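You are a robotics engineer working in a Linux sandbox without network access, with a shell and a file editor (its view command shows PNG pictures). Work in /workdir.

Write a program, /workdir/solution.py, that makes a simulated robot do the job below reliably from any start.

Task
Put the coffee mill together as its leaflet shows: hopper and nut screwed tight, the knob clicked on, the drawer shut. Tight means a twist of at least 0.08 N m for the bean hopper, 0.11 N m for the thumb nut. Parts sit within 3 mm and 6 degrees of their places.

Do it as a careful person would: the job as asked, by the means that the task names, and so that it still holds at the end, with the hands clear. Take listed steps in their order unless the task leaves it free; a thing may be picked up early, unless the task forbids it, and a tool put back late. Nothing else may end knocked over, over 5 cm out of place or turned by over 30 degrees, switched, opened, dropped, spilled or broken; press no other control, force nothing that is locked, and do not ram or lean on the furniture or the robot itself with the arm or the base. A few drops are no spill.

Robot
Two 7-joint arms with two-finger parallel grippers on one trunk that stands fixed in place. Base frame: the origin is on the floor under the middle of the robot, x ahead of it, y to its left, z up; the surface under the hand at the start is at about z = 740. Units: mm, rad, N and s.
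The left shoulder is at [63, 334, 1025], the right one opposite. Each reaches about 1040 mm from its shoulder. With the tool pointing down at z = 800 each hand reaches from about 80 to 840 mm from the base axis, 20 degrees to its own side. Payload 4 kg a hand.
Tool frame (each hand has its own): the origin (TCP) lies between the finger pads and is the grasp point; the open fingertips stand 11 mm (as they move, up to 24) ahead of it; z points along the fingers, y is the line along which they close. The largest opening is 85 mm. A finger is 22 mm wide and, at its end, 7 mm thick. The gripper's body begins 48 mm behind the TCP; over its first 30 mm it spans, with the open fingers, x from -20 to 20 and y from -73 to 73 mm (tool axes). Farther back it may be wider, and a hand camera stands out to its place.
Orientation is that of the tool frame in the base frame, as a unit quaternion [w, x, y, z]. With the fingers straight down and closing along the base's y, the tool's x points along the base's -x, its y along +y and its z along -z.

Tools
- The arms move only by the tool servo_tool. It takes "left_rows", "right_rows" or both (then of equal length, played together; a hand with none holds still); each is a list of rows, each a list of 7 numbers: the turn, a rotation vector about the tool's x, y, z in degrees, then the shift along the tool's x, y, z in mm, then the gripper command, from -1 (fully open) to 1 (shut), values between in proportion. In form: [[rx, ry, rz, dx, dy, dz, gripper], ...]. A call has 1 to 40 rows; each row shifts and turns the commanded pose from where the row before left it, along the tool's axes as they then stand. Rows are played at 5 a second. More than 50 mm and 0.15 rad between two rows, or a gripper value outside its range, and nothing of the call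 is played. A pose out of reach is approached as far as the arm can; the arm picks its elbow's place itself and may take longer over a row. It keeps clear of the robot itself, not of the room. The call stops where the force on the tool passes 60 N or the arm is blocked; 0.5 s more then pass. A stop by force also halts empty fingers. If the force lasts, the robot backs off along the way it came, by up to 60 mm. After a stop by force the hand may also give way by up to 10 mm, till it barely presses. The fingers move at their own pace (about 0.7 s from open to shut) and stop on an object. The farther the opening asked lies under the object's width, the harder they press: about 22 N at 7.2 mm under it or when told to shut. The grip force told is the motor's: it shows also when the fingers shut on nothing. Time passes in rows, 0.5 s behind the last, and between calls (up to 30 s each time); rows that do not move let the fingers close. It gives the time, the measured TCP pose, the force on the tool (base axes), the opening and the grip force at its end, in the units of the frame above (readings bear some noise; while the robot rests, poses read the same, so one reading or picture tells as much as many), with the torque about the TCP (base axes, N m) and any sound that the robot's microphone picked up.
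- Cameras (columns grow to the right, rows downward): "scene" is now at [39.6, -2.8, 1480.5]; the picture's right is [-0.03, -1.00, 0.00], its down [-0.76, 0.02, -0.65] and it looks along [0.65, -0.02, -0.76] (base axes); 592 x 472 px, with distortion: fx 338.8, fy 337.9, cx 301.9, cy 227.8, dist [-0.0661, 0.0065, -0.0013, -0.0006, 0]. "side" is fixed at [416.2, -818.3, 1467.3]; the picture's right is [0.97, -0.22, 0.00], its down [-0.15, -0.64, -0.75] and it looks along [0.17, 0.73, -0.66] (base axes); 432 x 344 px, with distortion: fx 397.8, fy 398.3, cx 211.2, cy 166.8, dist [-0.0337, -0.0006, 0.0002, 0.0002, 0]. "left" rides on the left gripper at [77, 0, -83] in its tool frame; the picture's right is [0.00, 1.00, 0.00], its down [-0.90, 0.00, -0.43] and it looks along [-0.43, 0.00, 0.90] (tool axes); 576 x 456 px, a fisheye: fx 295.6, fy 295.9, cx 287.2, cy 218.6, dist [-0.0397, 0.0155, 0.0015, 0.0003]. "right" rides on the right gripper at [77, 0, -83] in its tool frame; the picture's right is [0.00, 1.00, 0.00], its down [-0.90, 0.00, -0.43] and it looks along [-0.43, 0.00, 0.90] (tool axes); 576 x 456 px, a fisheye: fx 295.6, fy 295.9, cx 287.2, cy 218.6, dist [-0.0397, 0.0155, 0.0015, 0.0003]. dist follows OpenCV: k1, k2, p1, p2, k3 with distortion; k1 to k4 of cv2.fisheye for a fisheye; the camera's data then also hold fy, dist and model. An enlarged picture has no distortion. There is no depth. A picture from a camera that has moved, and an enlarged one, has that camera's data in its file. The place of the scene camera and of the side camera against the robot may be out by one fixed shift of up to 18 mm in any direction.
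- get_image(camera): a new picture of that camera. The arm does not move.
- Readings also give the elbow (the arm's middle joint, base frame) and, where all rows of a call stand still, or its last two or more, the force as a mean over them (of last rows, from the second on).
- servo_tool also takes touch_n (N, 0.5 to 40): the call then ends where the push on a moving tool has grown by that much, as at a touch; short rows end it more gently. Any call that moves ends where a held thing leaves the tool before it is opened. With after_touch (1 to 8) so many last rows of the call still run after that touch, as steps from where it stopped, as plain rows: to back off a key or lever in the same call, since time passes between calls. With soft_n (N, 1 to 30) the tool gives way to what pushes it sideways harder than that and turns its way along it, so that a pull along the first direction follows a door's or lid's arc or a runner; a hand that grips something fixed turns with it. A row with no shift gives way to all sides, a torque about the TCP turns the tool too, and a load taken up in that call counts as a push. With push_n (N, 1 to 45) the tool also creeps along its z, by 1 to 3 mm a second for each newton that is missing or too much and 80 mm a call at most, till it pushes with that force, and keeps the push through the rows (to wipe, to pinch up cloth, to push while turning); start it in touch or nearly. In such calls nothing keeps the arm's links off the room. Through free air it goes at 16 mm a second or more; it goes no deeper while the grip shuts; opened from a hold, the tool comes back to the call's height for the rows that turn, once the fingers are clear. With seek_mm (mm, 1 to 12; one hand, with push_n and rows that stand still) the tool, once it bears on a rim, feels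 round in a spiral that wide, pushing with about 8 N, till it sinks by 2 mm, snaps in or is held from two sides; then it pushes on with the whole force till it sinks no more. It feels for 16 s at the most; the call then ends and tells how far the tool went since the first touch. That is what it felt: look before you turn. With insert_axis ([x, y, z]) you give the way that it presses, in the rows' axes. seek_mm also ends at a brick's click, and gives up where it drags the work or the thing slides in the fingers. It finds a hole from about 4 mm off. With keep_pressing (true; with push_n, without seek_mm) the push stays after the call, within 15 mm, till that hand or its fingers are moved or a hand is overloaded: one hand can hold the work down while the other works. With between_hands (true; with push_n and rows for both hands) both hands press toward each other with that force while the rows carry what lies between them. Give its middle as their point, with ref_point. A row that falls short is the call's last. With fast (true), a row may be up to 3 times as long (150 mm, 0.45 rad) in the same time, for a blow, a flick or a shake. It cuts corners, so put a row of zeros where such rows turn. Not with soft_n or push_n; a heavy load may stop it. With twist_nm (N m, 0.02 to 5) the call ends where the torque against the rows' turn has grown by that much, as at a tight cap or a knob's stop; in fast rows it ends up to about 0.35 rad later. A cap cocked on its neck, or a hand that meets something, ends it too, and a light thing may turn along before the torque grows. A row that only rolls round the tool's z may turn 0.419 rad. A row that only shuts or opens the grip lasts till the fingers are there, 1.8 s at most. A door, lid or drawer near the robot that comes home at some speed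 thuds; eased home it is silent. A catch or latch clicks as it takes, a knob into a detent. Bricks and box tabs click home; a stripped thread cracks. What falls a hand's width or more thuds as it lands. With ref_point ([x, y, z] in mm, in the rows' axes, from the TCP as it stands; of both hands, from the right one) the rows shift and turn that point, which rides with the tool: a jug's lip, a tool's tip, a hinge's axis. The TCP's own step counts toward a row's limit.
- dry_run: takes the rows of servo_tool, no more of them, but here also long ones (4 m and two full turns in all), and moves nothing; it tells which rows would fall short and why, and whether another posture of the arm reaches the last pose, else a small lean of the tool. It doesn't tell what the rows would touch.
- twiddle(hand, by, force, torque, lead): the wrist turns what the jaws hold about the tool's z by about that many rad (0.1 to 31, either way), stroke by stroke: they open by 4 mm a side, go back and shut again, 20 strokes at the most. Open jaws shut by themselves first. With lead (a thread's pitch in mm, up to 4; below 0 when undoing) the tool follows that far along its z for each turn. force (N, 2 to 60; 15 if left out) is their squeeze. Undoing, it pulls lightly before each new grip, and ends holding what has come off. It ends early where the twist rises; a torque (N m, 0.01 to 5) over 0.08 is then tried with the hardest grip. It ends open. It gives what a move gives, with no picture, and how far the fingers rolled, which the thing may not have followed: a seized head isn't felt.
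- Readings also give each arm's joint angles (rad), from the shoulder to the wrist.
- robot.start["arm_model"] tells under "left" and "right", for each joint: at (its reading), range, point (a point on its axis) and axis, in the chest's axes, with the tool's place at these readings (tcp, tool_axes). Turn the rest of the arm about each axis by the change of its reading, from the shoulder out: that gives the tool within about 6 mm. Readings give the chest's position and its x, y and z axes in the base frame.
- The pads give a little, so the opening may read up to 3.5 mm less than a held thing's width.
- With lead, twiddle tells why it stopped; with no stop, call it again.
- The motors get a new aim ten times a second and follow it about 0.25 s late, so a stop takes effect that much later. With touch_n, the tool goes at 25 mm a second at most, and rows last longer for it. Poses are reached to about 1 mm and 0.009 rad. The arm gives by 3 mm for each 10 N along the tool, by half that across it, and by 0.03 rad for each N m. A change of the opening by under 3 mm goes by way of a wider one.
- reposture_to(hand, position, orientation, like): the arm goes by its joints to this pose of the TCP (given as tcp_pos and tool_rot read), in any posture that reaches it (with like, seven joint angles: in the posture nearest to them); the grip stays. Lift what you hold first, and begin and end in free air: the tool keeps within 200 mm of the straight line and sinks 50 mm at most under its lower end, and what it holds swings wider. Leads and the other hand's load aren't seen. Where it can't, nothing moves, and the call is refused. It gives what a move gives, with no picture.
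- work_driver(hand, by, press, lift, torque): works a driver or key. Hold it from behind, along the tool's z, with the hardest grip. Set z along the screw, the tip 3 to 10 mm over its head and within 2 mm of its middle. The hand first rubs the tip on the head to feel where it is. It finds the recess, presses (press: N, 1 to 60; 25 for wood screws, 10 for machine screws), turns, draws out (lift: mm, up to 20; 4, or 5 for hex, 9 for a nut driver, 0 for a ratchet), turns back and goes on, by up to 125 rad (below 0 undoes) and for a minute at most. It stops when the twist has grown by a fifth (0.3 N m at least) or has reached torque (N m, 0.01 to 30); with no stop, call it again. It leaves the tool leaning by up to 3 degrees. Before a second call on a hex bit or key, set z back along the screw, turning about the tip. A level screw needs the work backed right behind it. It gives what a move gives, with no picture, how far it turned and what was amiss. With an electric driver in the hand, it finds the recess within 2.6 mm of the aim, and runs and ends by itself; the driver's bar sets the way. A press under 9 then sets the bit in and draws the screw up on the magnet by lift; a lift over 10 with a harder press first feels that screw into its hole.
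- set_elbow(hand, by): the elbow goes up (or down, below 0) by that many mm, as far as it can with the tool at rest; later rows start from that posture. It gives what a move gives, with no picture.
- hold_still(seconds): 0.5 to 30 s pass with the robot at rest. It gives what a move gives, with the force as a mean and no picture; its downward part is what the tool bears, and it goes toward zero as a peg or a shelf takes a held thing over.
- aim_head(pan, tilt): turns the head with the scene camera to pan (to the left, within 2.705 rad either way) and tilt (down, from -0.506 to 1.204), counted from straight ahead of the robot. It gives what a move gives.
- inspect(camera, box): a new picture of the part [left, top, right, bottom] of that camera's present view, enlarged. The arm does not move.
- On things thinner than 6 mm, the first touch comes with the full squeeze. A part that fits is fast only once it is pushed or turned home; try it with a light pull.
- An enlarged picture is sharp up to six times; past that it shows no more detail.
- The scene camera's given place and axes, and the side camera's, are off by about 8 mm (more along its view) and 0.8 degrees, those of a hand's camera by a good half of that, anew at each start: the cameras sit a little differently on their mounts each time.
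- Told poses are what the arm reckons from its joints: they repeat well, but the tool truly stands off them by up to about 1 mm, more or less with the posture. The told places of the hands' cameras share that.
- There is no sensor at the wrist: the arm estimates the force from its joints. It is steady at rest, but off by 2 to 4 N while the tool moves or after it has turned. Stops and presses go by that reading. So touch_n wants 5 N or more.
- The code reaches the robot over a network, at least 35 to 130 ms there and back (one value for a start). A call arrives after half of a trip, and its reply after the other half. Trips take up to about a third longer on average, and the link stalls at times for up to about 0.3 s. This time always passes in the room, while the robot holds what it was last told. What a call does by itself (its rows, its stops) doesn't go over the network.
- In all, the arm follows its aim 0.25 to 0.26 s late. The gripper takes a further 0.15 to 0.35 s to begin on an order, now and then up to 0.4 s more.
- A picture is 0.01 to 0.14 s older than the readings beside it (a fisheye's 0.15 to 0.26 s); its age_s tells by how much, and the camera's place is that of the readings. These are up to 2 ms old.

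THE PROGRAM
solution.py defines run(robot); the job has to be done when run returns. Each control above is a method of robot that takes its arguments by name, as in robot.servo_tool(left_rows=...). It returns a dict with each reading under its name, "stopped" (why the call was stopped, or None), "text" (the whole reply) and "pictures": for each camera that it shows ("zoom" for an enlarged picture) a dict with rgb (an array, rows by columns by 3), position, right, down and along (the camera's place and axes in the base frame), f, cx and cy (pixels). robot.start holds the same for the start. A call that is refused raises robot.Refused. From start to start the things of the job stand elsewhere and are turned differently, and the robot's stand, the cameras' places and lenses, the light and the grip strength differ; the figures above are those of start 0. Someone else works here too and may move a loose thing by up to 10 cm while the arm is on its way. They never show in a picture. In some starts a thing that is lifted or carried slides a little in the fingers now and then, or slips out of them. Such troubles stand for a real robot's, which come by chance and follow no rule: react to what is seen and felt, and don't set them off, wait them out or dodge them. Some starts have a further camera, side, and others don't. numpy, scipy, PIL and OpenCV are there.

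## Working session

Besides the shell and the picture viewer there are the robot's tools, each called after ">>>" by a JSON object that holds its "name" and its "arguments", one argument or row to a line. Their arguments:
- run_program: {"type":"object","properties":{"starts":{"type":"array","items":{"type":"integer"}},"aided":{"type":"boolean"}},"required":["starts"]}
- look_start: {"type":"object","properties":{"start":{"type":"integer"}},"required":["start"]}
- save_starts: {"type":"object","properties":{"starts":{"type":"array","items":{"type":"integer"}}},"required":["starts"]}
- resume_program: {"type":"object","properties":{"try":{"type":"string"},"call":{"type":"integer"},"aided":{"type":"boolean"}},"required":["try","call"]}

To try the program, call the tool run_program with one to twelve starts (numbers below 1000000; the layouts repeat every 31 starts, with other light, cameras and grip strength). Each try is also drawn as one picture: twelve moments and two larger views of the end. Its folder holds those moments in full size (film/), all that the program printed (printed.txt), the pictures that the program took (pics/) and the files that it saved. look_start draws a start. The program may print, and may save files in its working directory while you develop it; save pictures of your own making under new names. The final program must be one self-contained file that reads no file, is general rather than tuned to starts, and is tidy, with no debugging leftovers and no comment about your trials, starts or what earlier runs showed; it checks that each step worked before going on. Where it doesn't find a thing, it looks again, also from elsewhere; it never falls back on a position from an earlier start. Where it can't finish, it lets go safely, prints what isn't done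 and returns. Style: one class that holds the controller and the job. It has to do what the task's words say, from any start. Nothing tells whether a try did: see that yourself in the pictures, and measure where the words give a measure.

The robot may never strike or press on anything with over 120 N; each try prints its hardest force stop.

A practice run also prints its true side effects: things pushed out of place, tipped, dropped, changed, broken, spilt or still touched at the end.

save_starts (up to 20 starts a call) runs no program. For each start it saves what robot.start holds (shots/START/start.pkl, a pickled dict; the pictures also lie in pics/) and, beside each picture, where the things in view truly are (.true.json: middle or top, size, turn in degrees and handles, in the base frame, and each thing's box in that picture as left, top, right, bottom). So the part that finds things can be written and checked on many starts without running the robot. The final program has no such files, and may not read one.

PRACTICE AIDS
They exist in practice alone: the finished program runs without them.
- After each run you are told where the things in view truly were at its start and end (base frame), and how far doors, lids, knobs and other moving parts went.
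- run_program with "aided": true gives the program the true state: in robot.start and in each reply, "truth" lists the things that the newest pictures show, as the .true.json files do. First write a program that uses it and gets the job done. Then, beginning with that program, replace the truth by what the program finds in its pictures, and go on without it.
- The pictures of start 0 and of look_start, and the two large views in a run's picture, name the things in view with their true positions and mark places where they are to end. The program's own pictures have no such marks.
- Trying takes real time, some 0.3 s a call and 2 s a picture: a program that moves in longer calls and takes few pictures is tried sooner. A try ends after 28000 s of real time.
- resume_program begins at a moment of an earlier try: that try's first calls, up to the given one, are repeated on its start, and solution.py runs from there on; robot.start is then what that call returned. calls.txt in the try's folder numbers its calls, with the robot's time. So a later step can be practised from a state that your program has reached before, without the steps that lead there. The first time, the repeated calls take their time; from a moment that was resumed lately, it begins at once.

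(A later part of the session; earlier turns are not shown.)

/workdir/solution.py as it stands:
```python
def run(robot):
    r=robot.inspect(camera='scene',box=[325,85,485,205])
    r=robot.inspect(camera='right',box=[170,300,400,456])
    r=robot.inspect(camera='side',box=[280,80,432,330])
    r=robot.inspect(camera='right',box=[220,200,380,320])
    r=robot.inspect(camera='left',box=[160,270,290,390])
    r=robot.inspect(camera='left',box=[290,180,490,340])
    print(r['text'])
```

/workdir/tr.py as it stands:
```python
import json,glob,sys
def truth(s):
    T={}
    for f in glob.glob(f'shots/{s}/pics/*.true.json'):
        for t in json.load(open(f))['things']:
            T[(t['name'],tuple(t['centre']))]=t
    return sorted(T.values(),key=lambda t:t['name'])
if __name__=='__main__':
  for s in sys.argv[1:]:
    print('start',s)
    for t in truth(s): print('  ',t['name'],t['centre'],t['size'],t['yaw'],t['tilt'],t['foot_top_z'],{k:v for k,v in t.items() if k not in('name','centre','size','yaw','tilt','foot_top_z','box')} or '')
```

View /workdir/runs/002_start0/pics/002_zoom.png

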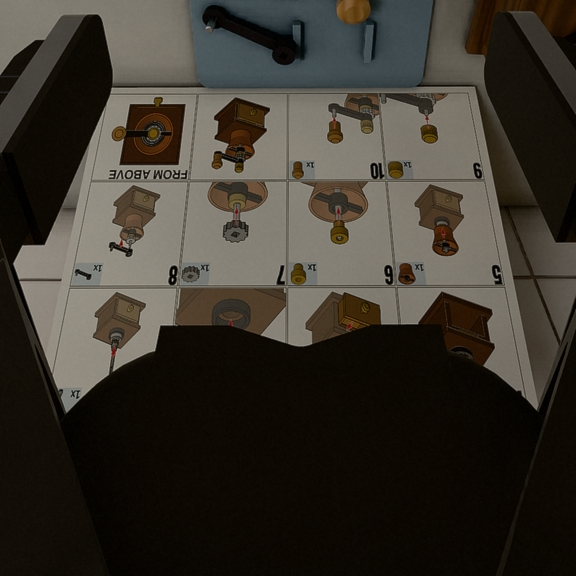

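View /workdir/runs/002_start0/pics/004_zoom.png

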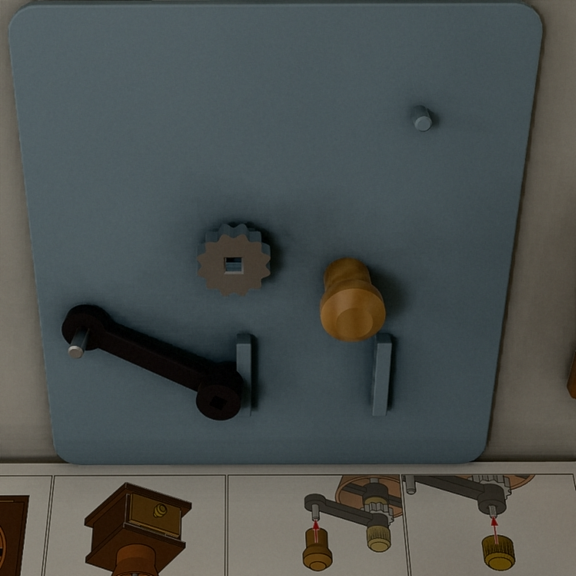

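View /workdir/runs/002_start0/film.png

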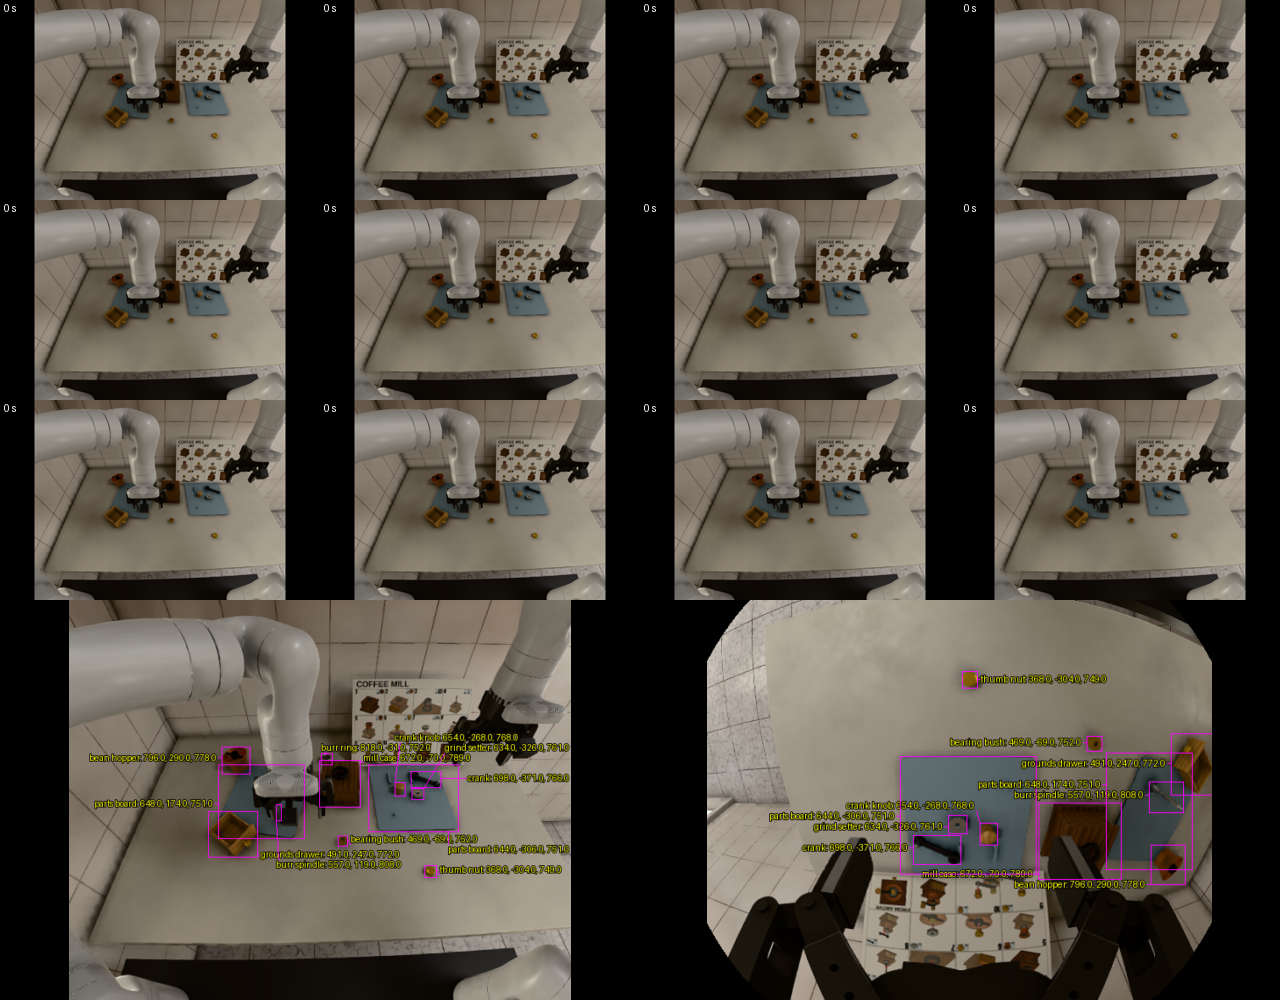

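```bash
cd /workdir; python3 - <<'E'
from tr import truth
import collections
D=collections.defaultdict(list)
for s in range(20):
    for t in truth(s): D[t['name']].append((s,t))
for n,L in D.items():
    print(n,L[0][1]['size'])
    print('  '+' | '.join(f"{s}:{int(t['centre'][0])},{int(t['centre'][1])},{int(t['centre'][2])} y{int(t['yaw'])}"+(f" T{t['tilt']}" if t['tilt'] else '') for s,t in L))
import pickle
for s in range(20):
    d=pickle.load(open(f'shots/{s}/start.pkl','rb'))
    print(s,d['left_tcp_pos'],d['right_tcp_pos'],d['head pan, tilt'],d['chest position'],list(d['pictures']),d['pictures']['scene']['f'],d['pictures']['left']['f'],d['pictures']['left']['rgb'].shape,d['left_joint angles'],d['right_joint angles'])
E
```

```text
bean hopper [90.0, 90.0, 67.0]
  0:796,290,778 y60 T9 | 1:799,315,778 y-139 T10 | 2:699,403,781 y3 | 3:667,349,781 y-158 | 4:712,337,778 y-108 T9 | 5:658,201,781 y22 | 6:592,324,780 y9 T13 | 7:831,374,778 y108 T9 | 8:707,148,781 y-176 | 9:448,116,773 y-74 | 10:732,424,779 y-22 T12 | 11:808,260,778 y-103 T9 | 12:669,162,781 y-11 | 13:591,488,781 y-50 | 14:723,410,779 y126 T12 | 15:800,252,779 y54 T11 | 16:814,478,773 y-39 | 17:766,497,781 y115 | 18:852,156,778 y-91 T9 | 19:536,430,781 y60
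bearing bush [25.0, 25.0, 23.0]
  0:469,-69,752 y-161 | 1:676,-335,760 y-169 | 2:698,-111,760 y-11 | 3:684,-200,760 y149 | 4:480,54,752 y75 | 5:764,-227,760 y13 | 6:589,-207,760 y-144 | 7:473,-184,752 y128 | 8:661,-376,760 y-46 | 9:451,-6,752 y60 | 10:485,-298,760 y99 | 11:660,-305,760 y75 | 12:421,-242,752 y-95 | 13:622,150,752 y151 | 14:478,-251,752 y75 T180 | 15:474,-223,752 y103 | 16:587,9,752 y-33 | 17:523,-282,752 y-118 | 18:544,-382,752 y41 | 19:477,129,752 y-107
burr ring [39.0, 39.0, 24.0]
  0:818,-31,752 y158 | 1:534,262,760 y157 | 2:563,222,758 y19 T22 | 3:577,223,760 y63 | 4:598,287,760 y90 | 5:544,8,760 y100 | 6:688,267,760 y163 | 7:437,277,752 y52 | 8:523,245,760 y53 | 9:600,320,760 y-167 | 10:524,20,752 y92 | 11:578,379,760 y125 | 12:462,136,752 y84 | 13:770,183,752 y113 | 14:568,312,760 y-6 | 15:584,194,760 y19 | 16:779,341,760 y-106 | 17:435,280,752 y124 | 18:551,-31,752 y18 | 19:537,113,752 y95
burr spindle [26.0, 26.0, 120.0]
  0:557,119,808 y-100 | 1:534,199,808 y-106 | 2:632,246,808 y-94 | 3:641,163,808 y-85 | 4:600,96,808 y-81 | 5:595,31,808 y-84 | 6:584,119,808 y-93 | 7:609,185,808 y-90 | 8:584,91,808 y-85 | 9:598,159,808 y-82 | 10:582,212,808 y-89 | 11:565,193,808 y-91 | 12:591,23,808 y-86 | 13:563,317,808 y-89 | 14:628,187,808 y-83 | 15:607,47,808 y-85 | 16:563,288,808 y-104 | 17:572,337,808 y-98 | 18:608,169,808 y-90 | 19:579,247,808 y-79
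crank [104.0, 24.0, 26.0]
  0:698,-371,766 y-116 T6 | 1:532,-62,753 y-83 | 2:604,-280,761 y-69 | 3:586,93,753 y-179 | 4:660,-406,761 y161 | 5:660,-427,761 y4 | 6:673,-162,758 y169 T16 | 7:743,-162,768 y108 T9 | 8:482,-167,753 y62 | 9:466,-172,752 y95 T90 | 10:739,201,761 y62 | 11:788,126,759 y88 T11 | 12:774,-110,753 y159 | 13:697,-21,768 y-81 T9 | 14:682,-140,761 y19 | 15:849,56,758 y69 T12 | 16:556,116,753 y72 | 17:747,-91,761 y84 | 18:732,-139,761 y35 | 19:446,-91,758 y2 T6
crank knob [32.0, 32.0, 40.0]
  0:654,-268,768 y8 | 1:450,-159,760 y12 | 2:831,-213,768 y102 | 3:659,-146,768 y74 | 4:690,-179,768 y109 | 5:498,-219,760 y-17 | 6:682,-388,768 y139 | 7:655,-383,761 y160 T139 | 8:645,-240,768 y-79 | 9:734,-289,768 y136 | 10:584,-348,760 y-97 | 11:697,-31,760 y-30 | 12:694,-307,768 y-11 | 13:512,-91,768 y-58 | 14:601,-260,768 y43 | 15:541,-283,768 y-22 | 16:718,-116,768 y170 | 17:708,79,760 y164 | 18:746,-411,760 y154 | 19:551,-161,768 y-168
grind setter [38.0, 38.0, 10.0]
  0:634,-326,761 y-90 | 1:634,-266,761 y-90 | 2:724,-177,761 y-89 | 3:679,-265,761 y-90 | 4:629,-315,761 y-90 | 5:683,-364,761 y-89 | 6:638,-320,761 y-91 | 7:684,-221,761 y-89 | 8:616,-307,761 y-95 | 9:629,-265,761 y-90 | 10:611,-210,761 y-91 | 11:625,-223,761 y-93 | 12:629,-365,761 y-90 | 13:622,-121,761 y-94 | 14:658,-233,761 y-87 | 15:664,-369,761 y-86 | 16:686,-175,761 y-89 | 17:629,-115,761 y-90 | 18:679,-265,761 y-90 | 19:613,-168,761 y-86
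grounds drawer [96.0, 124.0, 52.0]
  0:491,247,772 y-37 T5 | 1:631,394,772 y-88 T6 | 2:747,253,774 y174 | 3:764,183,774 y-85 | 4:803,127,774 y20 | 5:720,59,774 y57 | 6:699,121,774 y77 | 7:682,292,774 y13 | 8:462,-30,766 y-112 | 9:764,165,774 y-70 | 10:487,287,771 y11 T6 | 11:658,203,774 y-175 | 12:714,43,774 y-86 | 13:808,378,771 y100 T7 | 14:741,213,774 y-63 | 15:515,-80,766 y-89 | 16:728,241,774 y173 | 17:618,540,773 y-158 T7 | 18:691,159,774 y-175 | 19:699,281,774 y-79
mill case [132.0, 132.0, 98.0]
  0:672,-70,789 y176 | 1:648,-3,789 y-92 | 2:734,69,789 y-82 | 3:704,-5,789 y-88 | 4:646,-69,789 y-96 | 5:675,-121,789 y-97 | 6:513,-56,789 y-27 | 7:703,44,789 y-92 | 8:659,-70,789 y-90 | 9:618,-9,789 y-90 | 10:664,47,789 y-98 | 11:555,26,789 y87 | 12:638,-129,789 y1 | 13:496,134,789 y-89 | 14:534,27,789 y-99 | 15:684,-107,789 y-85 | 16:709,76,789 y-99 | 17:530,136,789 y-68 | 18:713,-18,789 y-89 | 19:652,81,789 y-89
parts board [250.0, 280.0, 22.0]
  0:644,-306,751 y-90 | 0:648,174,751 y-100 | 1:644,-246,751 y-90 | 1:630,244,751 y-106 | 2:733,-157,751 y-89 | 2:717,310,751 y-94 | 3:715,240,751 y-85 | 4:639,-295,751 y-90 | 4:668,177,751 y-81 | 5:667,109,751 y-84 | 5:692,-344,751 y-89 | 6:648,-300,751 y-91 | 6:667,185,751 y-93 | 7:693,-201,751 y-89 | 7:689,255,751 y-90 | 8:627,-288,751 y-95 | 8:658,167,751 y-85 | 9:639,-245,751 y-90 | 9:668,239,751 y-82 | 10:621,-191,751 y-91 | 10:661,283,751 y-89 | 11:635,-203,751 y-93 | 12:639,-345,751 y-90 | 12:666,99,751 y-86 | 13:642,388,751 y-89 | 13:633,-102,751 y-94 | 14:666,-212,751 y-87 | 15:680,125,751 y-85 | 15:672,-348,751 y-86 | 16:657,336,751 y-104 | 17:639,-95,751 y-90 | 17:661,396,751 y-98 | 18:689,-245,751 y-90 | 19:644,332,751 y-79 | 19:621,-147,751 y-86
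thumb nut [26.0, 26.0, 19.0]
  0:368,-304,749 y-176 | 1:712,-121,757 y-55 | 2:556,76,749 y-109 | 3:511,-79,749 y-94 | 4:452,-291,749 y-118 | 5:515,-148,749 y-161 | 6:441,-219,749 y80 | 7:577,-180,757 y-54 | 8:497,-423,753 y-9 T90 | 9:453,-311,749 y82 | 10:704,-115,757 y-171 | 11:689,26,749 y0 | 12:603,-535,749 y-159 | 13:704,-197,757 y125 | 14:775,-277,757 y35 | 15:564,-173,749 y129 | 16:635,-288,755 y160 T31 | 17:505,-82,757 y-90 | 18:541,40,749 y-28 | 19:659,-104,757 y103
coffee mill leaflet [420.0, 193.0, 265.0]
  8:861,-333,873 y-95 | 12:875,-370,873 y-90 | 17:875,-120,873 y-90
0 [373.8, 40.5, 1028.5] [438.0, -321.9, 1102.8] [-0.028, 0.867] [-0.2, -0.1, 1024.7] ['scene', 'right', 'left', 'side'] 338.8 295.6 (456, 576, 3) [0.675, 0.305, -0.091, 1.55, 0.03, 1.286, 2.372] [-0.901, 0.517, -1.506, 1.478, 0.517, 1.62, 2.573]
1 [430.5, 161.2, 1064.4] [462.1, -287.5, 1049.2] [0.183, 0.806] [-0.2, 0.0, 1024.7] ['scene', 'right', 'left', 'side'] 311.3 295.6 (456, 576, 3) [0.01, 0.284, -0.555, 1.511, 0.15, 1.389, 2.566] [-0.726, 0.562, -1.361, 1.548, 0.55, 1.478, 2.485]
2 [508.3, 191.9, 1035.0] [513.1, -176.8, 1046.0] [0.026, 1.002] [0.0, 0.1, 1024.9] ['scene', 'right', 'left', 'side'] 305.0 295.6 (456, 576, 3) [-0.148, 0.492, -0.726, 1.375, 0.325, 1.395, 2.566] [-0.148, 0.532, -0.813, 1.311, 0.379, 1.456, 2.505]
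3 [433.8, 152.4, 1066.9] [438.9, -137.0, 1117.2] [0.157, 0.843] [0.1, -0.1, 1024.8] ['scene', 'right', 'left', 'side'] 343.9 295.6 (456, 576, 3) [-0.021, 0.312, -0.639, 1.482, 0.187, 1.408, 2.519] [0.091, 0.314, -0.552, 1.302, 0.164, 1.569, 2.522]
4 [443.6, 122.0, 1044.0] [462.1, -286.7, 1064.1] [0.03, 0.901] [0.1, 0.1, 1024.8] ['scene', 'right', 'left', 'side'] 297.9 295.6 (456, 576, 3) [0.131, 0.361, -0.524, 1.473, 0.182, 1.353, 2.477] [-0.731, 0.571, -1.403, 1.51, 0.562, 1.531, 2.475]
5 [454.4, 70.6, 1089.8] [446.2, -309.9, 1085.4] [-0.148, 0.829] [0.0, 0.1, 1024.5] ['scene', 'right', 'left', 'side'] 268.8 295.6 (456, 576, 3) [0.368, 0.41, -0.344, 1.225, 0.134, 1.529, 2.45] [-0.845, 0.553, -1.496, 1.504, 0.553, 1.588, 2.517]
6 [433.9, 151.1, 1053.8] [467.5, -277.2, 1043.0] [0.051, 1.007] [-0.0, -0.2, 1024.7] ['scene', 'right', 'left', 'side'] 337.8 295.6 (456, 576, 3) [-0.077, 0.342, -0.73, 1.511, 0.229, 1.377, 2.473] [-0.677, 0.564, -1.321, 1.543, 0.548, 1.461, 2.475]
7 [440.4, 131.7, 1069.4] [510.9, -185.5, 1028.8] [0.042, 0.906] [-0.1, 0.0, 1024.9] ['scene', 'right', 'left', 'side'] 269.7 295.6 (456, 576, 3) [0.023, 0.356, -0.661, 1.426, 0.216, 1.433, 2.459] [-0.18, 0.532, -0.82, 1.375, 0.386, 1.398, 2.506]
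8 [451.9, 86.1, 1104.6] [466.9, -278.0, 1022.4] [-0.168, 0.941] [0.1, -0.1, 1024.8] ['scene', 'right', 'left', 'side'] 278.4 295.6 (456, 576, 3) [0.323, 0.382, -0.368, 1.22, 0.134, 1.56, 2.475] [-0.677, 0.581, -1.307, 1.595, 0.567, 1.405, 2.456]
9 [505.7, 197.9, 1053.5] [465.9, -280.5, 1030.5] [-0.002, 0.913] [0.2, 0.2, 1024.7] ['scene', 'right', 'left', 'side'] 299.3 295.6 (456, 576, 3) [-0.161, 0.471, -0.728, 1.342, 0.309, 1.443, 2.59] [-0.707, 0.641, -1.424, 1.58, 0.635, 1.477, 2.389]
10 [438.7, 138.0, 1101.2] [431.3, -158.7, 1065.0] [0.15, 0.81] [0.0, 0.2, 1025.0] ['scene', 'right', 'left', 'side'] 336.2 295.6 (456, 576, 3) [0.045, 0.325, -0.611, 1.351, 0.185, 1.524, 2.499] [-0.113, 0.325, -0.752, 1.501, 0.222, 1.403, 2.494]
11 [390.2, 243.0, 1118.9] [443.6, -122.0, 1085.2] [0.017, 0.86] [0.0, 0.0, 1024.7] ['scene', 'right', 'left', 'side'] 269.0 295.6 (456, 576, 3) [-0.154, 0.086, -0.449, 1.545, 0.037, 1.52, 2.845] [0.12, 0.349, -0.553, 1.361, 0.182, 1.482, 2.48]
12 [451.9, 82.8, 1050.0] [555.1, -412.8, 1013.6] [-0.15, 0.915] [-0.2, 0.1, 1024.7] ['scene', 'right', 'left', 'side'] 289.6 295.6 (456, 576, 3) [0.319, 0.403, -0.37, 1.367, 0.145, 1.398, 2.456] [0.45, 0.682, 1.18, 1.351, -0.625, 1.504, -2.463]
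13 [459.5, 290.4, 1067.7] [430.4, -163.6, 1067.0] [0.4, 1.037] [-0.0, 0.1, 1024.9] ['scene', 'right', 'left', 'side'] 275.7 295.6 (456, 576, 3) [-0.686, 0.438, -1.18, 1.51, 0.405, 1.463, 2.639] [-0.145, 0.318, -0.777, 1.506, 0.227, 1.405, 2.501]
14 [330.7, 549.0, 1080.6] [493.3, -228.4, 1052.5] [0.178, 0.876] [0.1, -0.1, 1024.8] ['scene', 'right', 'left', 'side'] 313.0 295.6 (456, 576, 3) [-0.48, 0.087, 0.225, 1.658, -0.019, 1.398, -2.436] [-0.408, 0.52, -1.054, 1.412, 0.449, 1.464, 2.506]
15 [511.9, 180.6, 1014.5] [451.8, -303.0, 1047.4] [-0.072, 0.78] [-0.0, -0.1, 1024.8] ['scene', 'right', 'left', 'side'] 315.8 295.6 (456, 576, 3) [-0.279, 0.653, -1.091, 1.391, 0.572, 1.438, 2.342] [-0.815, 0.646, -1.532, 1.588, 0.648, 1.532, 2.407]
16 [478.9, 256.2, 1088.9] [442.7, -126.0, 1117.7] [0.223, 0.932] [0.2, 0.0, 1024.7] ['scene', 'right', 'left', 'side'] 347.8 295.6 (456, 576, 3) [-0.508, 0.461, -1.096, 1.375, 0.407, 1.545, 2.59] [0.115, 0.337, -0.56, 1.272, 0.176, 1.58, 2.494]
17 [498.8, 214.8, 1028.4] [493.8, -226.4, 1048.7] [0.335, 0.969] [-0.1, -0.1, 1024.8] ['scene', 'right', 'left', 'side'] 317.8 295.6 (456, 576, 3) [-0.29, 0.501, -0.874, 1.443, 0.384, 1.375, 2.543] [-0.393, 0.517, -1.028, 1.419, 0.44, 1.45, 2.513]
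18 [440.8, 131.5, 1120.2] [479.0, -256.9, 1059.6] [-0.176, 0.866] [0.2, -0.1, 1025.0] ['scene', 'right', 'left', 'side'] 309.7 295.6 (456, 576, 3) [0.134, 0.318, -0.508, 1.279, 0.152, 1.581, 2.524] [-0.595, 0.597, -1.339, 1.456, 0.579, 1.536, 2.424]
19 [488.8, 237.6, 1047.4] [436.8, -142.7, 1057.2] [0.271, 0.941] [-0.0, 0.1, 1024.7] ['scene', 'right', 'left', 'side'] 284.8 295.6 (456, 576, 3) [-0.253, 0.398, -0.689, 1.452, 0.255, 1.382, 2.697] [-0.052, 0.354, -0.728, 1.484, 0.236, 1.393, 2.456]
```

```bash
mkdir -p /workdir/dev && cd /workdir && cat > dev/lib0.py <<'E'
import numpy as np, cv2, pickle, time
from scipy.spatial.transform import Rotation as Rot
DOWN=np.diag([-1.,1.,-1.])
def rz(a): return Rot.from_euler('z',a,degrees=True).as_matrix()
def ry(a): return Rot.from_euler('y',a,degrees=True).as_matrix()
def rx(a): return Rot.from_euler('x',a,degrees=True).as_matrix()
def down(yaw=0,pitch=0): return rz(yaw)@ry(-pitch)@DOWN
def qmat(q): return Rot.from_quat([q[1],q[2],q[3],q[0]]).as_matrix()
def project(pic,P):
    d=np.asarray(P,float)-pic['position']
    c=np.stack([d@pic['right'],d@pic['down'],d@pic['along']],-1)
    if pic.get('model')=='fisheye':
        r=np.hypot(c[...,0],c[...,1]); t=np.arctan2(r,c[...,2]); k=pic['dist']
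        td=t*(1+k[0]*t**2+k[1]*t**4+k[2]*t**6+k[3]*t**8); s=td/np.maximum(r,1e-9)
        x,y=c[...,0]*s,c[...,1]*s
    else:
        x,y=c[...,0]/c[...,2],c[...,1]/c[...,2]
        if pic.get('model')=='radial':
            k=pic['dist'];r2=x*x+y*y;s=1+k[0]*r2+k[1]*r2*r2+k[4]*r2**3
            x,y=x*s+2*k[2]*x*y+k[3]*(r2+2*x*x),y*s+k[2]*(r2+2*y*y)+2*k[3]*x*y
    return np.stack([pic['cx']+pic['f']*x,pic['cy']+pic.get('fy',pic['f'])*y],-1)
class B:
    def __init__(s,robot):
        s.r=robot; s.last=dict(robot.start); s.g={h:(-1. if s.last[h+'_opening']>80 else 1.) for h in('left','right')}; s.truth={}
        s.upd(robot.start)
    def upd(s,r):
        s.last.update({k:v for k,v in r.items()})
        for t in r.get('truth',[]) or []:
            s.truth[t['name']]=t
        return r
    def pose(s,h): return np.array(s.last[h+'_tcp_pos'],float),qmat(s.last[h+'_tool_rot'])
    def rows(s,p0,R0,p,R,g,step=40,ang=8):
        rv=Rot.from_matrix(R0.T@R).as_rotvec()
        n=max(1,int(np.ceil(max(np.linalg.norm(p-p0)/step,np.degrees(np.linalg.norm(rv))/ang))))
        out=[];Rc=R0
        for i in range(n):
            out.append([*np.degrees(rv/n),*(Rc.T@(p-p0)/n),g]); Rc=Rc@Rot.from_rotvec(rv/n).as_matrix()
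        return [[float(x) for x in r] for r in out]
    def move(s,h,p=None,R=None,g=None,step=40,ang=8,v=False,**kw):
        p0,R0=s.pose(h)
        p=p0 if p is None else np.array(p,float); R=R0 if R is None else R
        if g is not None: s.g[h]=g
        rows=s.rows(p0,R0,p,R,s.g[h],step,ang)
        for i in range(0,len(rows),40):
            r=s.upd(s.r.servo_tool(**{h+'_rows':rows[i:i+40]},**kw))
            if r['stopped']: break
        p1,R1=s.pose(h)
        print('move',h,np.round(p,1),'err',np.round(p1-p,1),np.round(np.degrees(Rot.from_matrix(R1@R.T).as_rotvec()),2),'F',r[h+'_wrist_force'],'op',r[h+'_opening'],r['stopped'] or '')
        if v: print(r['text'])
        return r
    def grip(s,h,mm):
        s.g[h]=float(np.clip(1-2*mm/85,-1,1))
        r=s.upd(s.r.servo_tool(**{h+'_rows':[[0,0,0,0,0,0,s.g[h]]]}))
        print('grip',h,mm,r[h+'_opening'],r[h+'_gripper_force'],r[h+'_wrist_force']); return r
    def img(s,h): return s.upd(s.r.get_image(camera=h))['pictures'][h]
    def zoom(s,h,box): return s.upd(s.r.inspect(camera=h,box=[int(b) for b in box]))['pictures']['zoom']
    def campic(s,h):
        p,R=s.pose(h); pic=dict(s.r.start['pictures'][h]) if s.r.start.get('pictures') and h in s.r.start['pictures'] else dict(f=295.6,fy=295.9,cx=287.2,cy=218.6,dist=[-0.0397,0.0155,0.0015,0.0003],model='fisheye')
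        pic.update(position=p+R@[77,0,-83],right=R@[0,1,0],down=R@[-.9029,0,-.4299],along=R@[-.4299,0,.9029]); return pic
    def zoomat(s,h,P,half):
        u=project(s.campic(h),P); return s.zoom(h,[u[0]-half,u[1]-half,u[0]+half,u[1]+half])
E
cat > dev/e1.py <<'E'
def run(robot):
    b=B(robot)
    r=b.move('right',[690,-330,1070],down(0,55),v=True)
    p=b.img('right')
    b.zoom('right',[100,0,476,330])
    for box in [[130,10,290,170],[285,10,445,170],[130,140,290,300],[285,140,445,300]]:
        b.zoom('right',box)
    print(robot.start['truth'][:2])
E
cat dev/lib0.py dev/e1.py > solution.py
```

```text
(no output)
```

>>> {"name": "run_program", "arguments": {
  "starts": [0],
  "aided": true
}}

```text
start 0: the program ran to its end; ended at 3 s after 7 calls; force stops 0; side effects: none; picture: runs/003_start0/film.png
truly, at the start (base frame, mm): mill case middle [672.0, -70.0, 789.0], turned 176.0 degrees; grounds drawer middle [491.0, 247.0, 772.0], turned -37.0 degrees; burr ring middle [818.0, -31.0, 752.0], turned 158.0 degrees; burr spindle middle [557.0, 119.0, 808.0], turned -100.0 degrees; bearing bush middle [469.0, -69.0, 752.0], turned -161.0 degrees; grind setter middle [634.0, -326.0, 761.0], turned -90.0 degrees; crank middle [698.0, -371.0, 766.0], turned -116.0 degrees; bean hopper middle [796.0, 290.0, 778.0], turned 60.0 degrees; thumb nut middle [368.0, -304.0, 749.0], turned -176.0 degrees; crank knob middle [654.0, -268.0, 768.0], turned 8.0 degrees; parts board middle [644.0, -306.0, 751.0], turned -90.0 degrees; parts board middle [648.0, 174.0, 751.0], turned -100.0 degrees
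truly, at the end (base frame, mm): mill case middle [672.0, -70.0, 789.0], turned 176.0 degrees; grounds drawer middle [491.0, 247.0, 772.0], turned -37.0 degrees; burr ring middle [818.0, -31.0, 752.0], turned 158.0 degrees; burr spindle middle [557.0, 119.0, 808.0], turned -100.0 degrees; bearing bush middle [469.0, -69.0, 752.0], turned -161.0 degrees; grind setter middle [634.0, -326.0, 761.0], turned -90.0 degrees; crank middle [698.0, -371.0, 766.0], turned -116.0 degrees; bean hopper middle [796.0, 290.0, 778.0], turned 60.0 degrees; thumb nut middle [368.0, -304.0, 749.0], turned -176.0 degrees; crank knob middle [654.0, -268.0, 768.0], turned 8.0 degrees; coffee mill leaflet middle [880.0, -332.0, 873.0], turned -90.0 degrees; parts board middle [644.0, -306.0, 751.0], turned -90.0 degrees; parts board middle [648.0, 174.0, 751.0], turned -100.0 degrees
move right [ 690. -330. 1070.] err [ 0.2  0.4 -0.6] [ 0.11 -0.03 -0.2 ] F [-0.7, -1.3, -1.2] op 85.1 
clock: 2.6
left_tcp_pos: [373.8, 40.6, 1028.5]
left_tool_rot: [0.0, 0.0, 1.0, 0.0]
left_wrist_force: [0.0, -1.2, 0.6]
left_torque: [0.15, -0.01, -0.02]
left_opening: 85.1
left_gripper_force: 0.1
left_joint angles: [0.675, 0.305, -0.091, 1.552, 0.03, 1.286, 2.372]
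left_elbow: [162.1, 255.1, 1426.0]
right_tcp_pos: [690.2, -329.6, 1069.4]
right_tool_rot: [0.462, 0.002, 0.887, 0.0]
right_wrist_force: [-0.7, -1.3, -1.2]
right_torque: [0.21, -0.18, 0.24]
right_opening: 85.1
right_gripper_force: 0.0
right_joint angles: [-0.674, 0.443, -0.925, 1.873, 1.672, 0.36, 1.644]
right_elbow: [192.1, -446.1, 1407.1]
right joints allow a turn about the tool's z of: [4.887, -1.396]
chest position: [-0.2, -0.1, 1024.7]
chest axes: [[1.0, 0.0, 0.0], [0.0, 1.0, 0.0], [0.0, 0.0, 1.0]]
head pan, tilt: [-0.028, 0.867]
[{'name': 'mill case', 'centre': [672.0, -70.0, 789.0], 'size': [132.0, 132.0, 98.0], 'yaw': 176.0, 'tilt': 0, 'foot_top_z': [740.0, 838.0]}, {'name': 'grounds drawer', 'centre': [491.0, 247.0, 772.0], 'size': [96.0, 124.0, 52.0], 'yaw': -37.0, 'tilt': 5, 'foot_top_z': [739.0, 804.0]}]
```

```bash
cd /workdir; cat > dev/mont.py <<'E'
import sys,glob
from PIL import Image,ImageDraw
import numpy as np
# usage: mont.py out cols size [rot] files...
def mont(files,out='/tmp/m.png',cols=3,size=None,rot=False,gamma=1.0):
    ims=[Image.open(f).convert('RGB') for f in files]
    if size: ims=[i.resize((size,int(i.size[1]*size/i.size[0])),Image.LANCZOS) for i in ims]
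    if rot: ims=[i.rotate(180) for i in ims]
    if gamma!=1: ims=[Image.fromarray((255*(np.asarray(i)/255.)**gamma).astype('uint8')) for i in ims]
    w=max(i.size[0] for i in ims);h=max(i.size[1] for i in ims)
    W=Image.new('RGB',(w*min(cols,len(ims)),h*((len(ims)+cols-1)//cols)))
    for k,(i,f) in enumerate(zip(ims,files)):
        W.paste(i,(w*(k%cols),h*(k//cols))); ImageDraw.Draw(W).text((w*(k%cols)+2,h*(k//cols)+2),f.split('/')[-1],fill=(255,255,0))
    W.save(out)
if __name__=='__main__':
    import argparse
    a=argparse.ArgumentParser();a.add_argument('f',nargs='+');a.add_argument('-c',type=int,default=3);a.add_argument('-s',type=int);a.add_argument('-r',action='store_true');a.add_argument('-g',type=float,default=1);a.add_argument('-o',default='/tmp/m.png')
    a=a.parse_args();mont(a.f,a.o,a.c,a.s,a.r,a.g)
E
ls runs/003_start0/pics/*.png; python3 dev/mont.py -c 2 -r -g 0.7 runs/003_start0/pics/00{6,5,4,3}_zoom.png
```

```text
runs/003_start0/pics/000_left.png
runs/003_start0/pics/000_right.png
runs/003_start0/pics/000_scene.png
runs/003_start0/pics/000_side.png
runs/003_start0/pics/002_right.png
runs/003_start0/pics/003_zoom.png
runs/003_start0/pics/004_zoom.png
runs/003_start0/pics/005_zoom.png
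runs/003_start0/pics/006_zoom.png
runs/003_start0/pics/007_zoom.png
```

View /tmp/m.png

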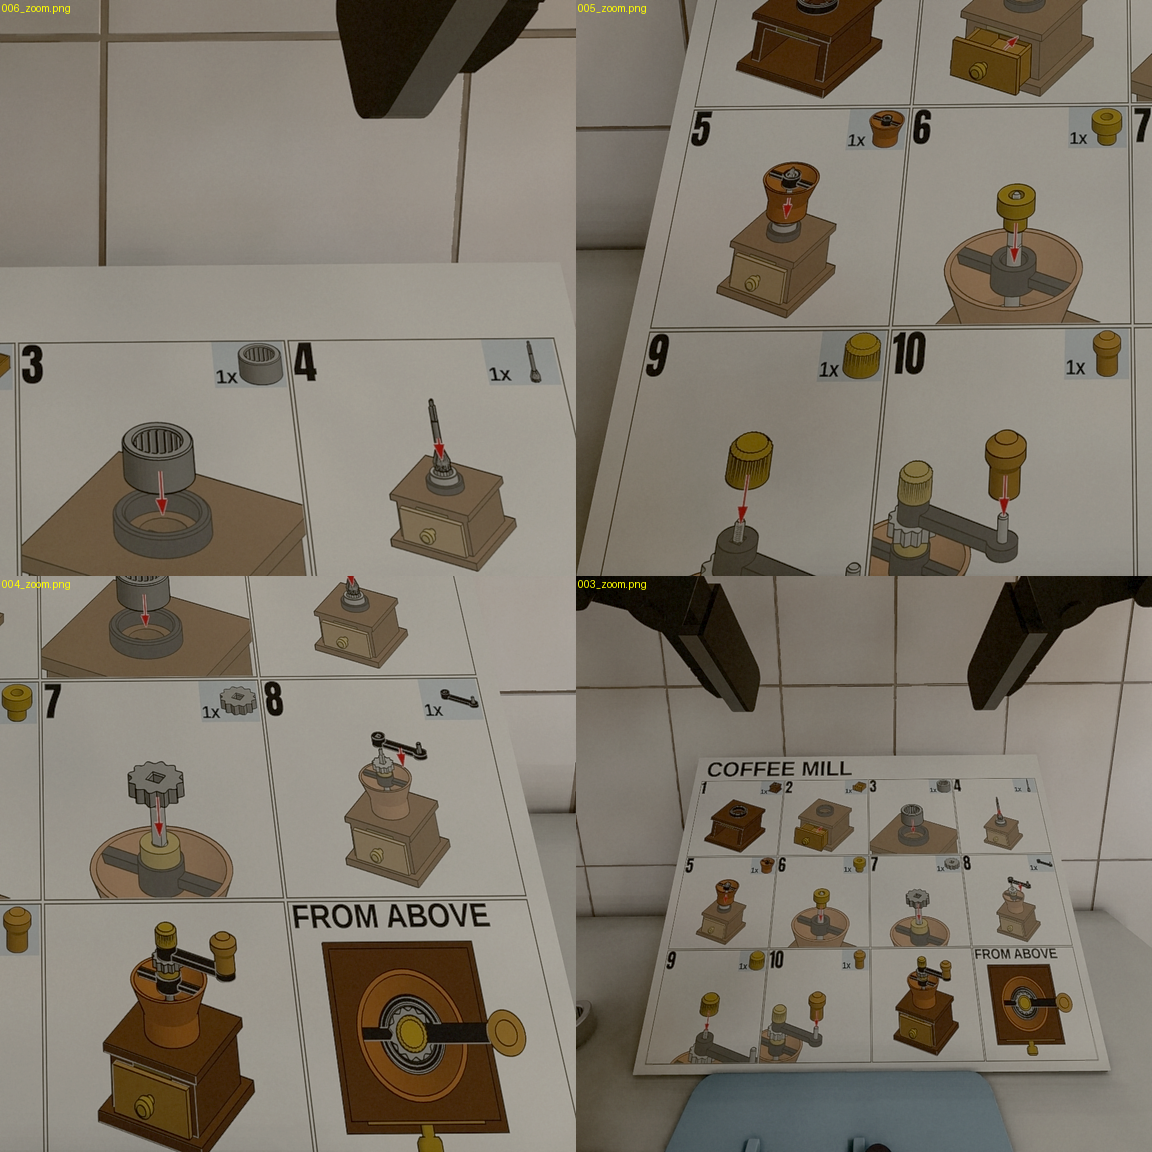

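```bash
cd /workdir; cat >> dev/lib0.py <<'E'
    def lookat(s,h,P,dist,yaw=0,elev=90,half=60,off=8):
        # camera ray 'off' deg above the optical axis passes through P, descending at elev
        P=np.array(P,float)
        pitch=90-elev-25.46+off
        R=down(yaw,pitch)
        ray=rz(yaw)@np.array([np.cos(np.radians(elev)),0,-np.sin(np.radians(elev))])
        s.move(h,P-dist*ray-R@[77,0,-83],R)
        return s.zoomat(h,P,half)
E
cat > dev/e2.py <<'E'
def run(robot):
    b=B(robot)
    T={k:np.array(v['centre']) for k,v in b.truth.items()}
    b.move('right',[740,-330,1020],down(0,55))
    b.img('right')
    for P in [[850,-180,930],[850,-280,930],[850,-380,930],[850,-480,930]]:
        pass
    b.move('right',[600,-330,1000],down(0,0))
    b.lookat('right',T['grind setter'],220,0,80,35)
    b.lookat('right',T['grind setter'],250,0,35,35)
    b.lookat('right',T['crank'],260,0,35,70)
    b.lookat('right',T['crank knob'],250,0,35,35)
    b.move('right',[560,-300,1000],down(0,0))
    b.lookat('right',T['thumb nut'],200,0,80,30)
    b.lookat('right',T['thumb nut'],220,-60,35,30)
    b.move('right',[450,-300,1000],down(0,0))
    b.move('left',[400,330,1050],down(0,0))
    b.lookat('right',T['bearing bush'],200,0,80,30)
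    b.lookat('right',T['bearing bush'],220,60,35,30)
    b.move('right',[450,-100,1000],down(0,0))
    b.lookat('right',T['mill case']+[0,0,45],200,0,85,60)
    b.lookat('right',T['mill case'],330,70,40,100)
    b.move('right',[700,-100,1050],down(0,0))
    b.lookat('right',T['burr ring'],220,0,85,40)
    b.move('right',[450,-330,1050],down(0,0))
    b.lookat('left',T['burr spindle'],280,-60,30,80)
    b.zoomat('left',T['burr spindle']+[0,0,40],35)
    b.zoomat('left',T['burr spindle']+[0,0,-40],35)
    b.move('left',[450,200,1050],down(0,0))
    b.lookat('left',T['grounds drawer'],260,0,75,100)
    b.lookat('left',T['bean hopper'],260,0,80,70)
    b.lookat('left',T['bean hopper'],300,0,35,65)
E
cat dev/lib0.py dev/e2.py > solution.py
```

```text
(no output)
```

>>> {"name": "run_program", "arguments": {
  "starts": [0],
  "aided": true
}}

```text
start 0: the program ran to its end; ended at 56 s after 42 calls; force stops 0; side effects: none; picture: runs/004_start0/film.png
truly, at the start (base frame, mm): mill case middle [672.0, -70.0, 789.0], turned 176.0 degrees; grounds drawer middle [491.0, 247.0, 772.0], turned -37.0 degrees; burr ring middle [818.0, -31.0, 752.0], turned 158.0 degrees; burr spindle middle [557.0, 119.0, 808.0], turned -100.0 degrees; bearing bush middle [469.0, -69.0, 752.0], turned -161.0 degrees; grind setter middle [634.0, -326.0, 761.0], turned -90.0 degrees; crank middle [698.0, -371.0, 766.0], turned -116.0 degrees; bean hopper middle [796.0, 290.0, 778.0], turned 60.0 degrees; thumb nut middle [368.0, -304.0, 749.0], turned -176.0 degrees; crank knob middle [654.0, -268.0, 768.0], turned 8.0 degrees; parts board middle [644.0, -306.0, 751.0], turned -90.0 degrees; parts board middle [648.0, 174.0, 751.0], turned -100.0 degrees
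truly, at the end (base frame, mm): mill case middle [672.0, -70.0, 789.0], turned 176.0 degrees; grounds drawer middle [491.0, 247.0, 772.0], turned -37.0 degrees; burr ring middle [818.0, -31.0, 752.0], turned 158.0 degrees; burr spindle middle [557.0, 119.0, 808.0], turned -100.0 degrees; bearing bush middle [469.0, -69.0, 752.0], turned -161.0 degrees; grind setter middle [634.0, -326.0, 761.0], turned -90.0 degrees; crank middle [698.0, -371.0, 766.0], turned -116.0 degrees; bean hopper middle [796.0, 290.0, 778.0], turned 60.0 degrees; thumb nut middle [368.0, -304.0, 749.0], turned -176.0 degrees; crank knob middle [654.0, -268.0, 768.0], turned 8.0 degrees; parts board middle [648.0, 174.0, 751.0], turned -100.0 degrees; parts board middle [644.0, -306.0, 751.0], turned -90.0 degrees
.23  0.1 ] F [-1.0, -1.0, -0.9] op 85.1 
move right [ 600. -330. 1000.] err [ 0.4 -0.1  0.1] [ 0.46 -0.23  0.23] F [1.4, -0.7, -0.5] op 85.1 
move right [ 661.4 -326.   885.4] err [ 0.1 -1.3 -0.5] [-0.36  0.11 -0.21] F [0.0, -0.9, 0.5] op 85.1 
move right [ 540.8 -326.   885.5] err [-0.4  0.4 -0.1] [ 0.15 -0.02 -0.07] F [0.7, -2.8, -1.0] op 85.1 
move right [ 596.6 -371.   896.2] err [ 0.3 -0.6  0.7] [ 0.15 -0.02 -0.07] F [-1.0, -1.8, -1.0] op 85.1 
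move right [ 560.8 -268.   892.5] err [-0.5  0.1 -1.2] [-0.22  0.09 -0.07] F [-0.5, -1.5, -0.5] op 85.1 
move right [ 560. -300. 1000.] err [0.9 1.3 0.8] [ 0.34 -0.23  0.34] F [0.9, -1.3, -0.1] op 85.1 
move right [ 398.8 -304.   853.7] err [-1.1 -2.2 -0.1] [-0.34 -0.01  0.02] F [1.1, -2.7, 0.2] op 85.1 
move right [ 333.7 -244.6  856.3] err [0.4 0.7 0.7] [-0.06 -0.26  0.11] F [-0.1, -1.7, -3.7] op 85.1 
move right [ 450. -300. 1000.] err [ 0.9 -1.8 -1.7] [ 0.34  0.34 -0.11] F [0.0, -0.6, 0.4] op 85.1 
move left [ 400.  330. 1050.] err [0.5 0.2 0.4] [0. 0. 0.] F [0.3, -0.4, 0.0] op 85.1 
move right [499.8 -69.  856.7] err [-1.  -0.2 -1. ] [-0.46  0.22 -0.08] F [0.3, -1.6, -1.0] op 85.1 
move right [ 434.7 -128.4  859.3] err [-0.1 -0.6 -0.5] [ 0.3  -0.33  0.14] F [0.9, 1.5, 2.6] op 85.1 
move right [ 450. -100. 1000.] err [0.6 0.8 0.3] [0.   0.34 0.11] F [0.2, -1.7, -1.8] op 85.1 
move right [711.8 -70.  935.6] err [-52.9  -8.2  13.4] [ 0.19 -2.59 -0.37] F [-0.6, -0.6, -1.0] op 85.1 
move right [ 623.  -204.6  972.6] err [ 7.7 26.8 -5.4] [ -5.72   7.7  -14.37] F [0.0, 0.1, 1.5] op 85.1 
move right [ 700. -100. 1050.] err [-7.7 -7.4 -8.8] [ 1.72 -1.95  5.04] F [-1.3, -0.1, 0.3] op 85.1 
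move right [856.1 -31.  873.5] err [-161.9  -75.6  163.7] [  2.33 -14.4    4.37] F [-0.6, -0.8, 1.2] op 85.1 
move right [ 450. -330. 1050.] err [ 0.1 -1.1  1.7] [ 0.   -0.11  0.11] F [-0.6, 0.0, -0.2] op 85.1 
move left [492.2 231.3 938.9] err [-45.6  50.4  56.5] [11.85 19.28 28.65] F [0.2, -3.0, -0.8] op 85.1 stopped in row 7 (left hand): the arm was blocked (upper arm on something outside); the commanded pose is now the measured one
move left [ 450.  200. 1050.] err [-0.1  0.8 -1.1] [-0.11  0.23  0.34] F [-0.8, -2.1, 0.0] op 85.1 
move left [497.1 247.  936.9] err [ 0.5  0.  -0. ] [-0.12  0.06 -0.11] F [0.8, -2.4, 1.3] op 85.1 
move left [816.4 290.  941.8] err [-91.5 -12.6  -1.2] [ 0.21 -1.5  -0.24] F [-0.1, -2.1, 1.2] op 85.1 
move left [661.9 290.  931.2] err [-0.3 -0.5  0.1] [-0.   -0.27  0.36] F [-0.5, -0.9, 0.0] op 85.1
```

```bash
cd /workdir; d=$(ls -d runs/* | tail -1); python3 dev/mont.py -c 4 -s 400 -r -g 0.7 $d/pics/*_zoom.png
```

```text
(no output)
```

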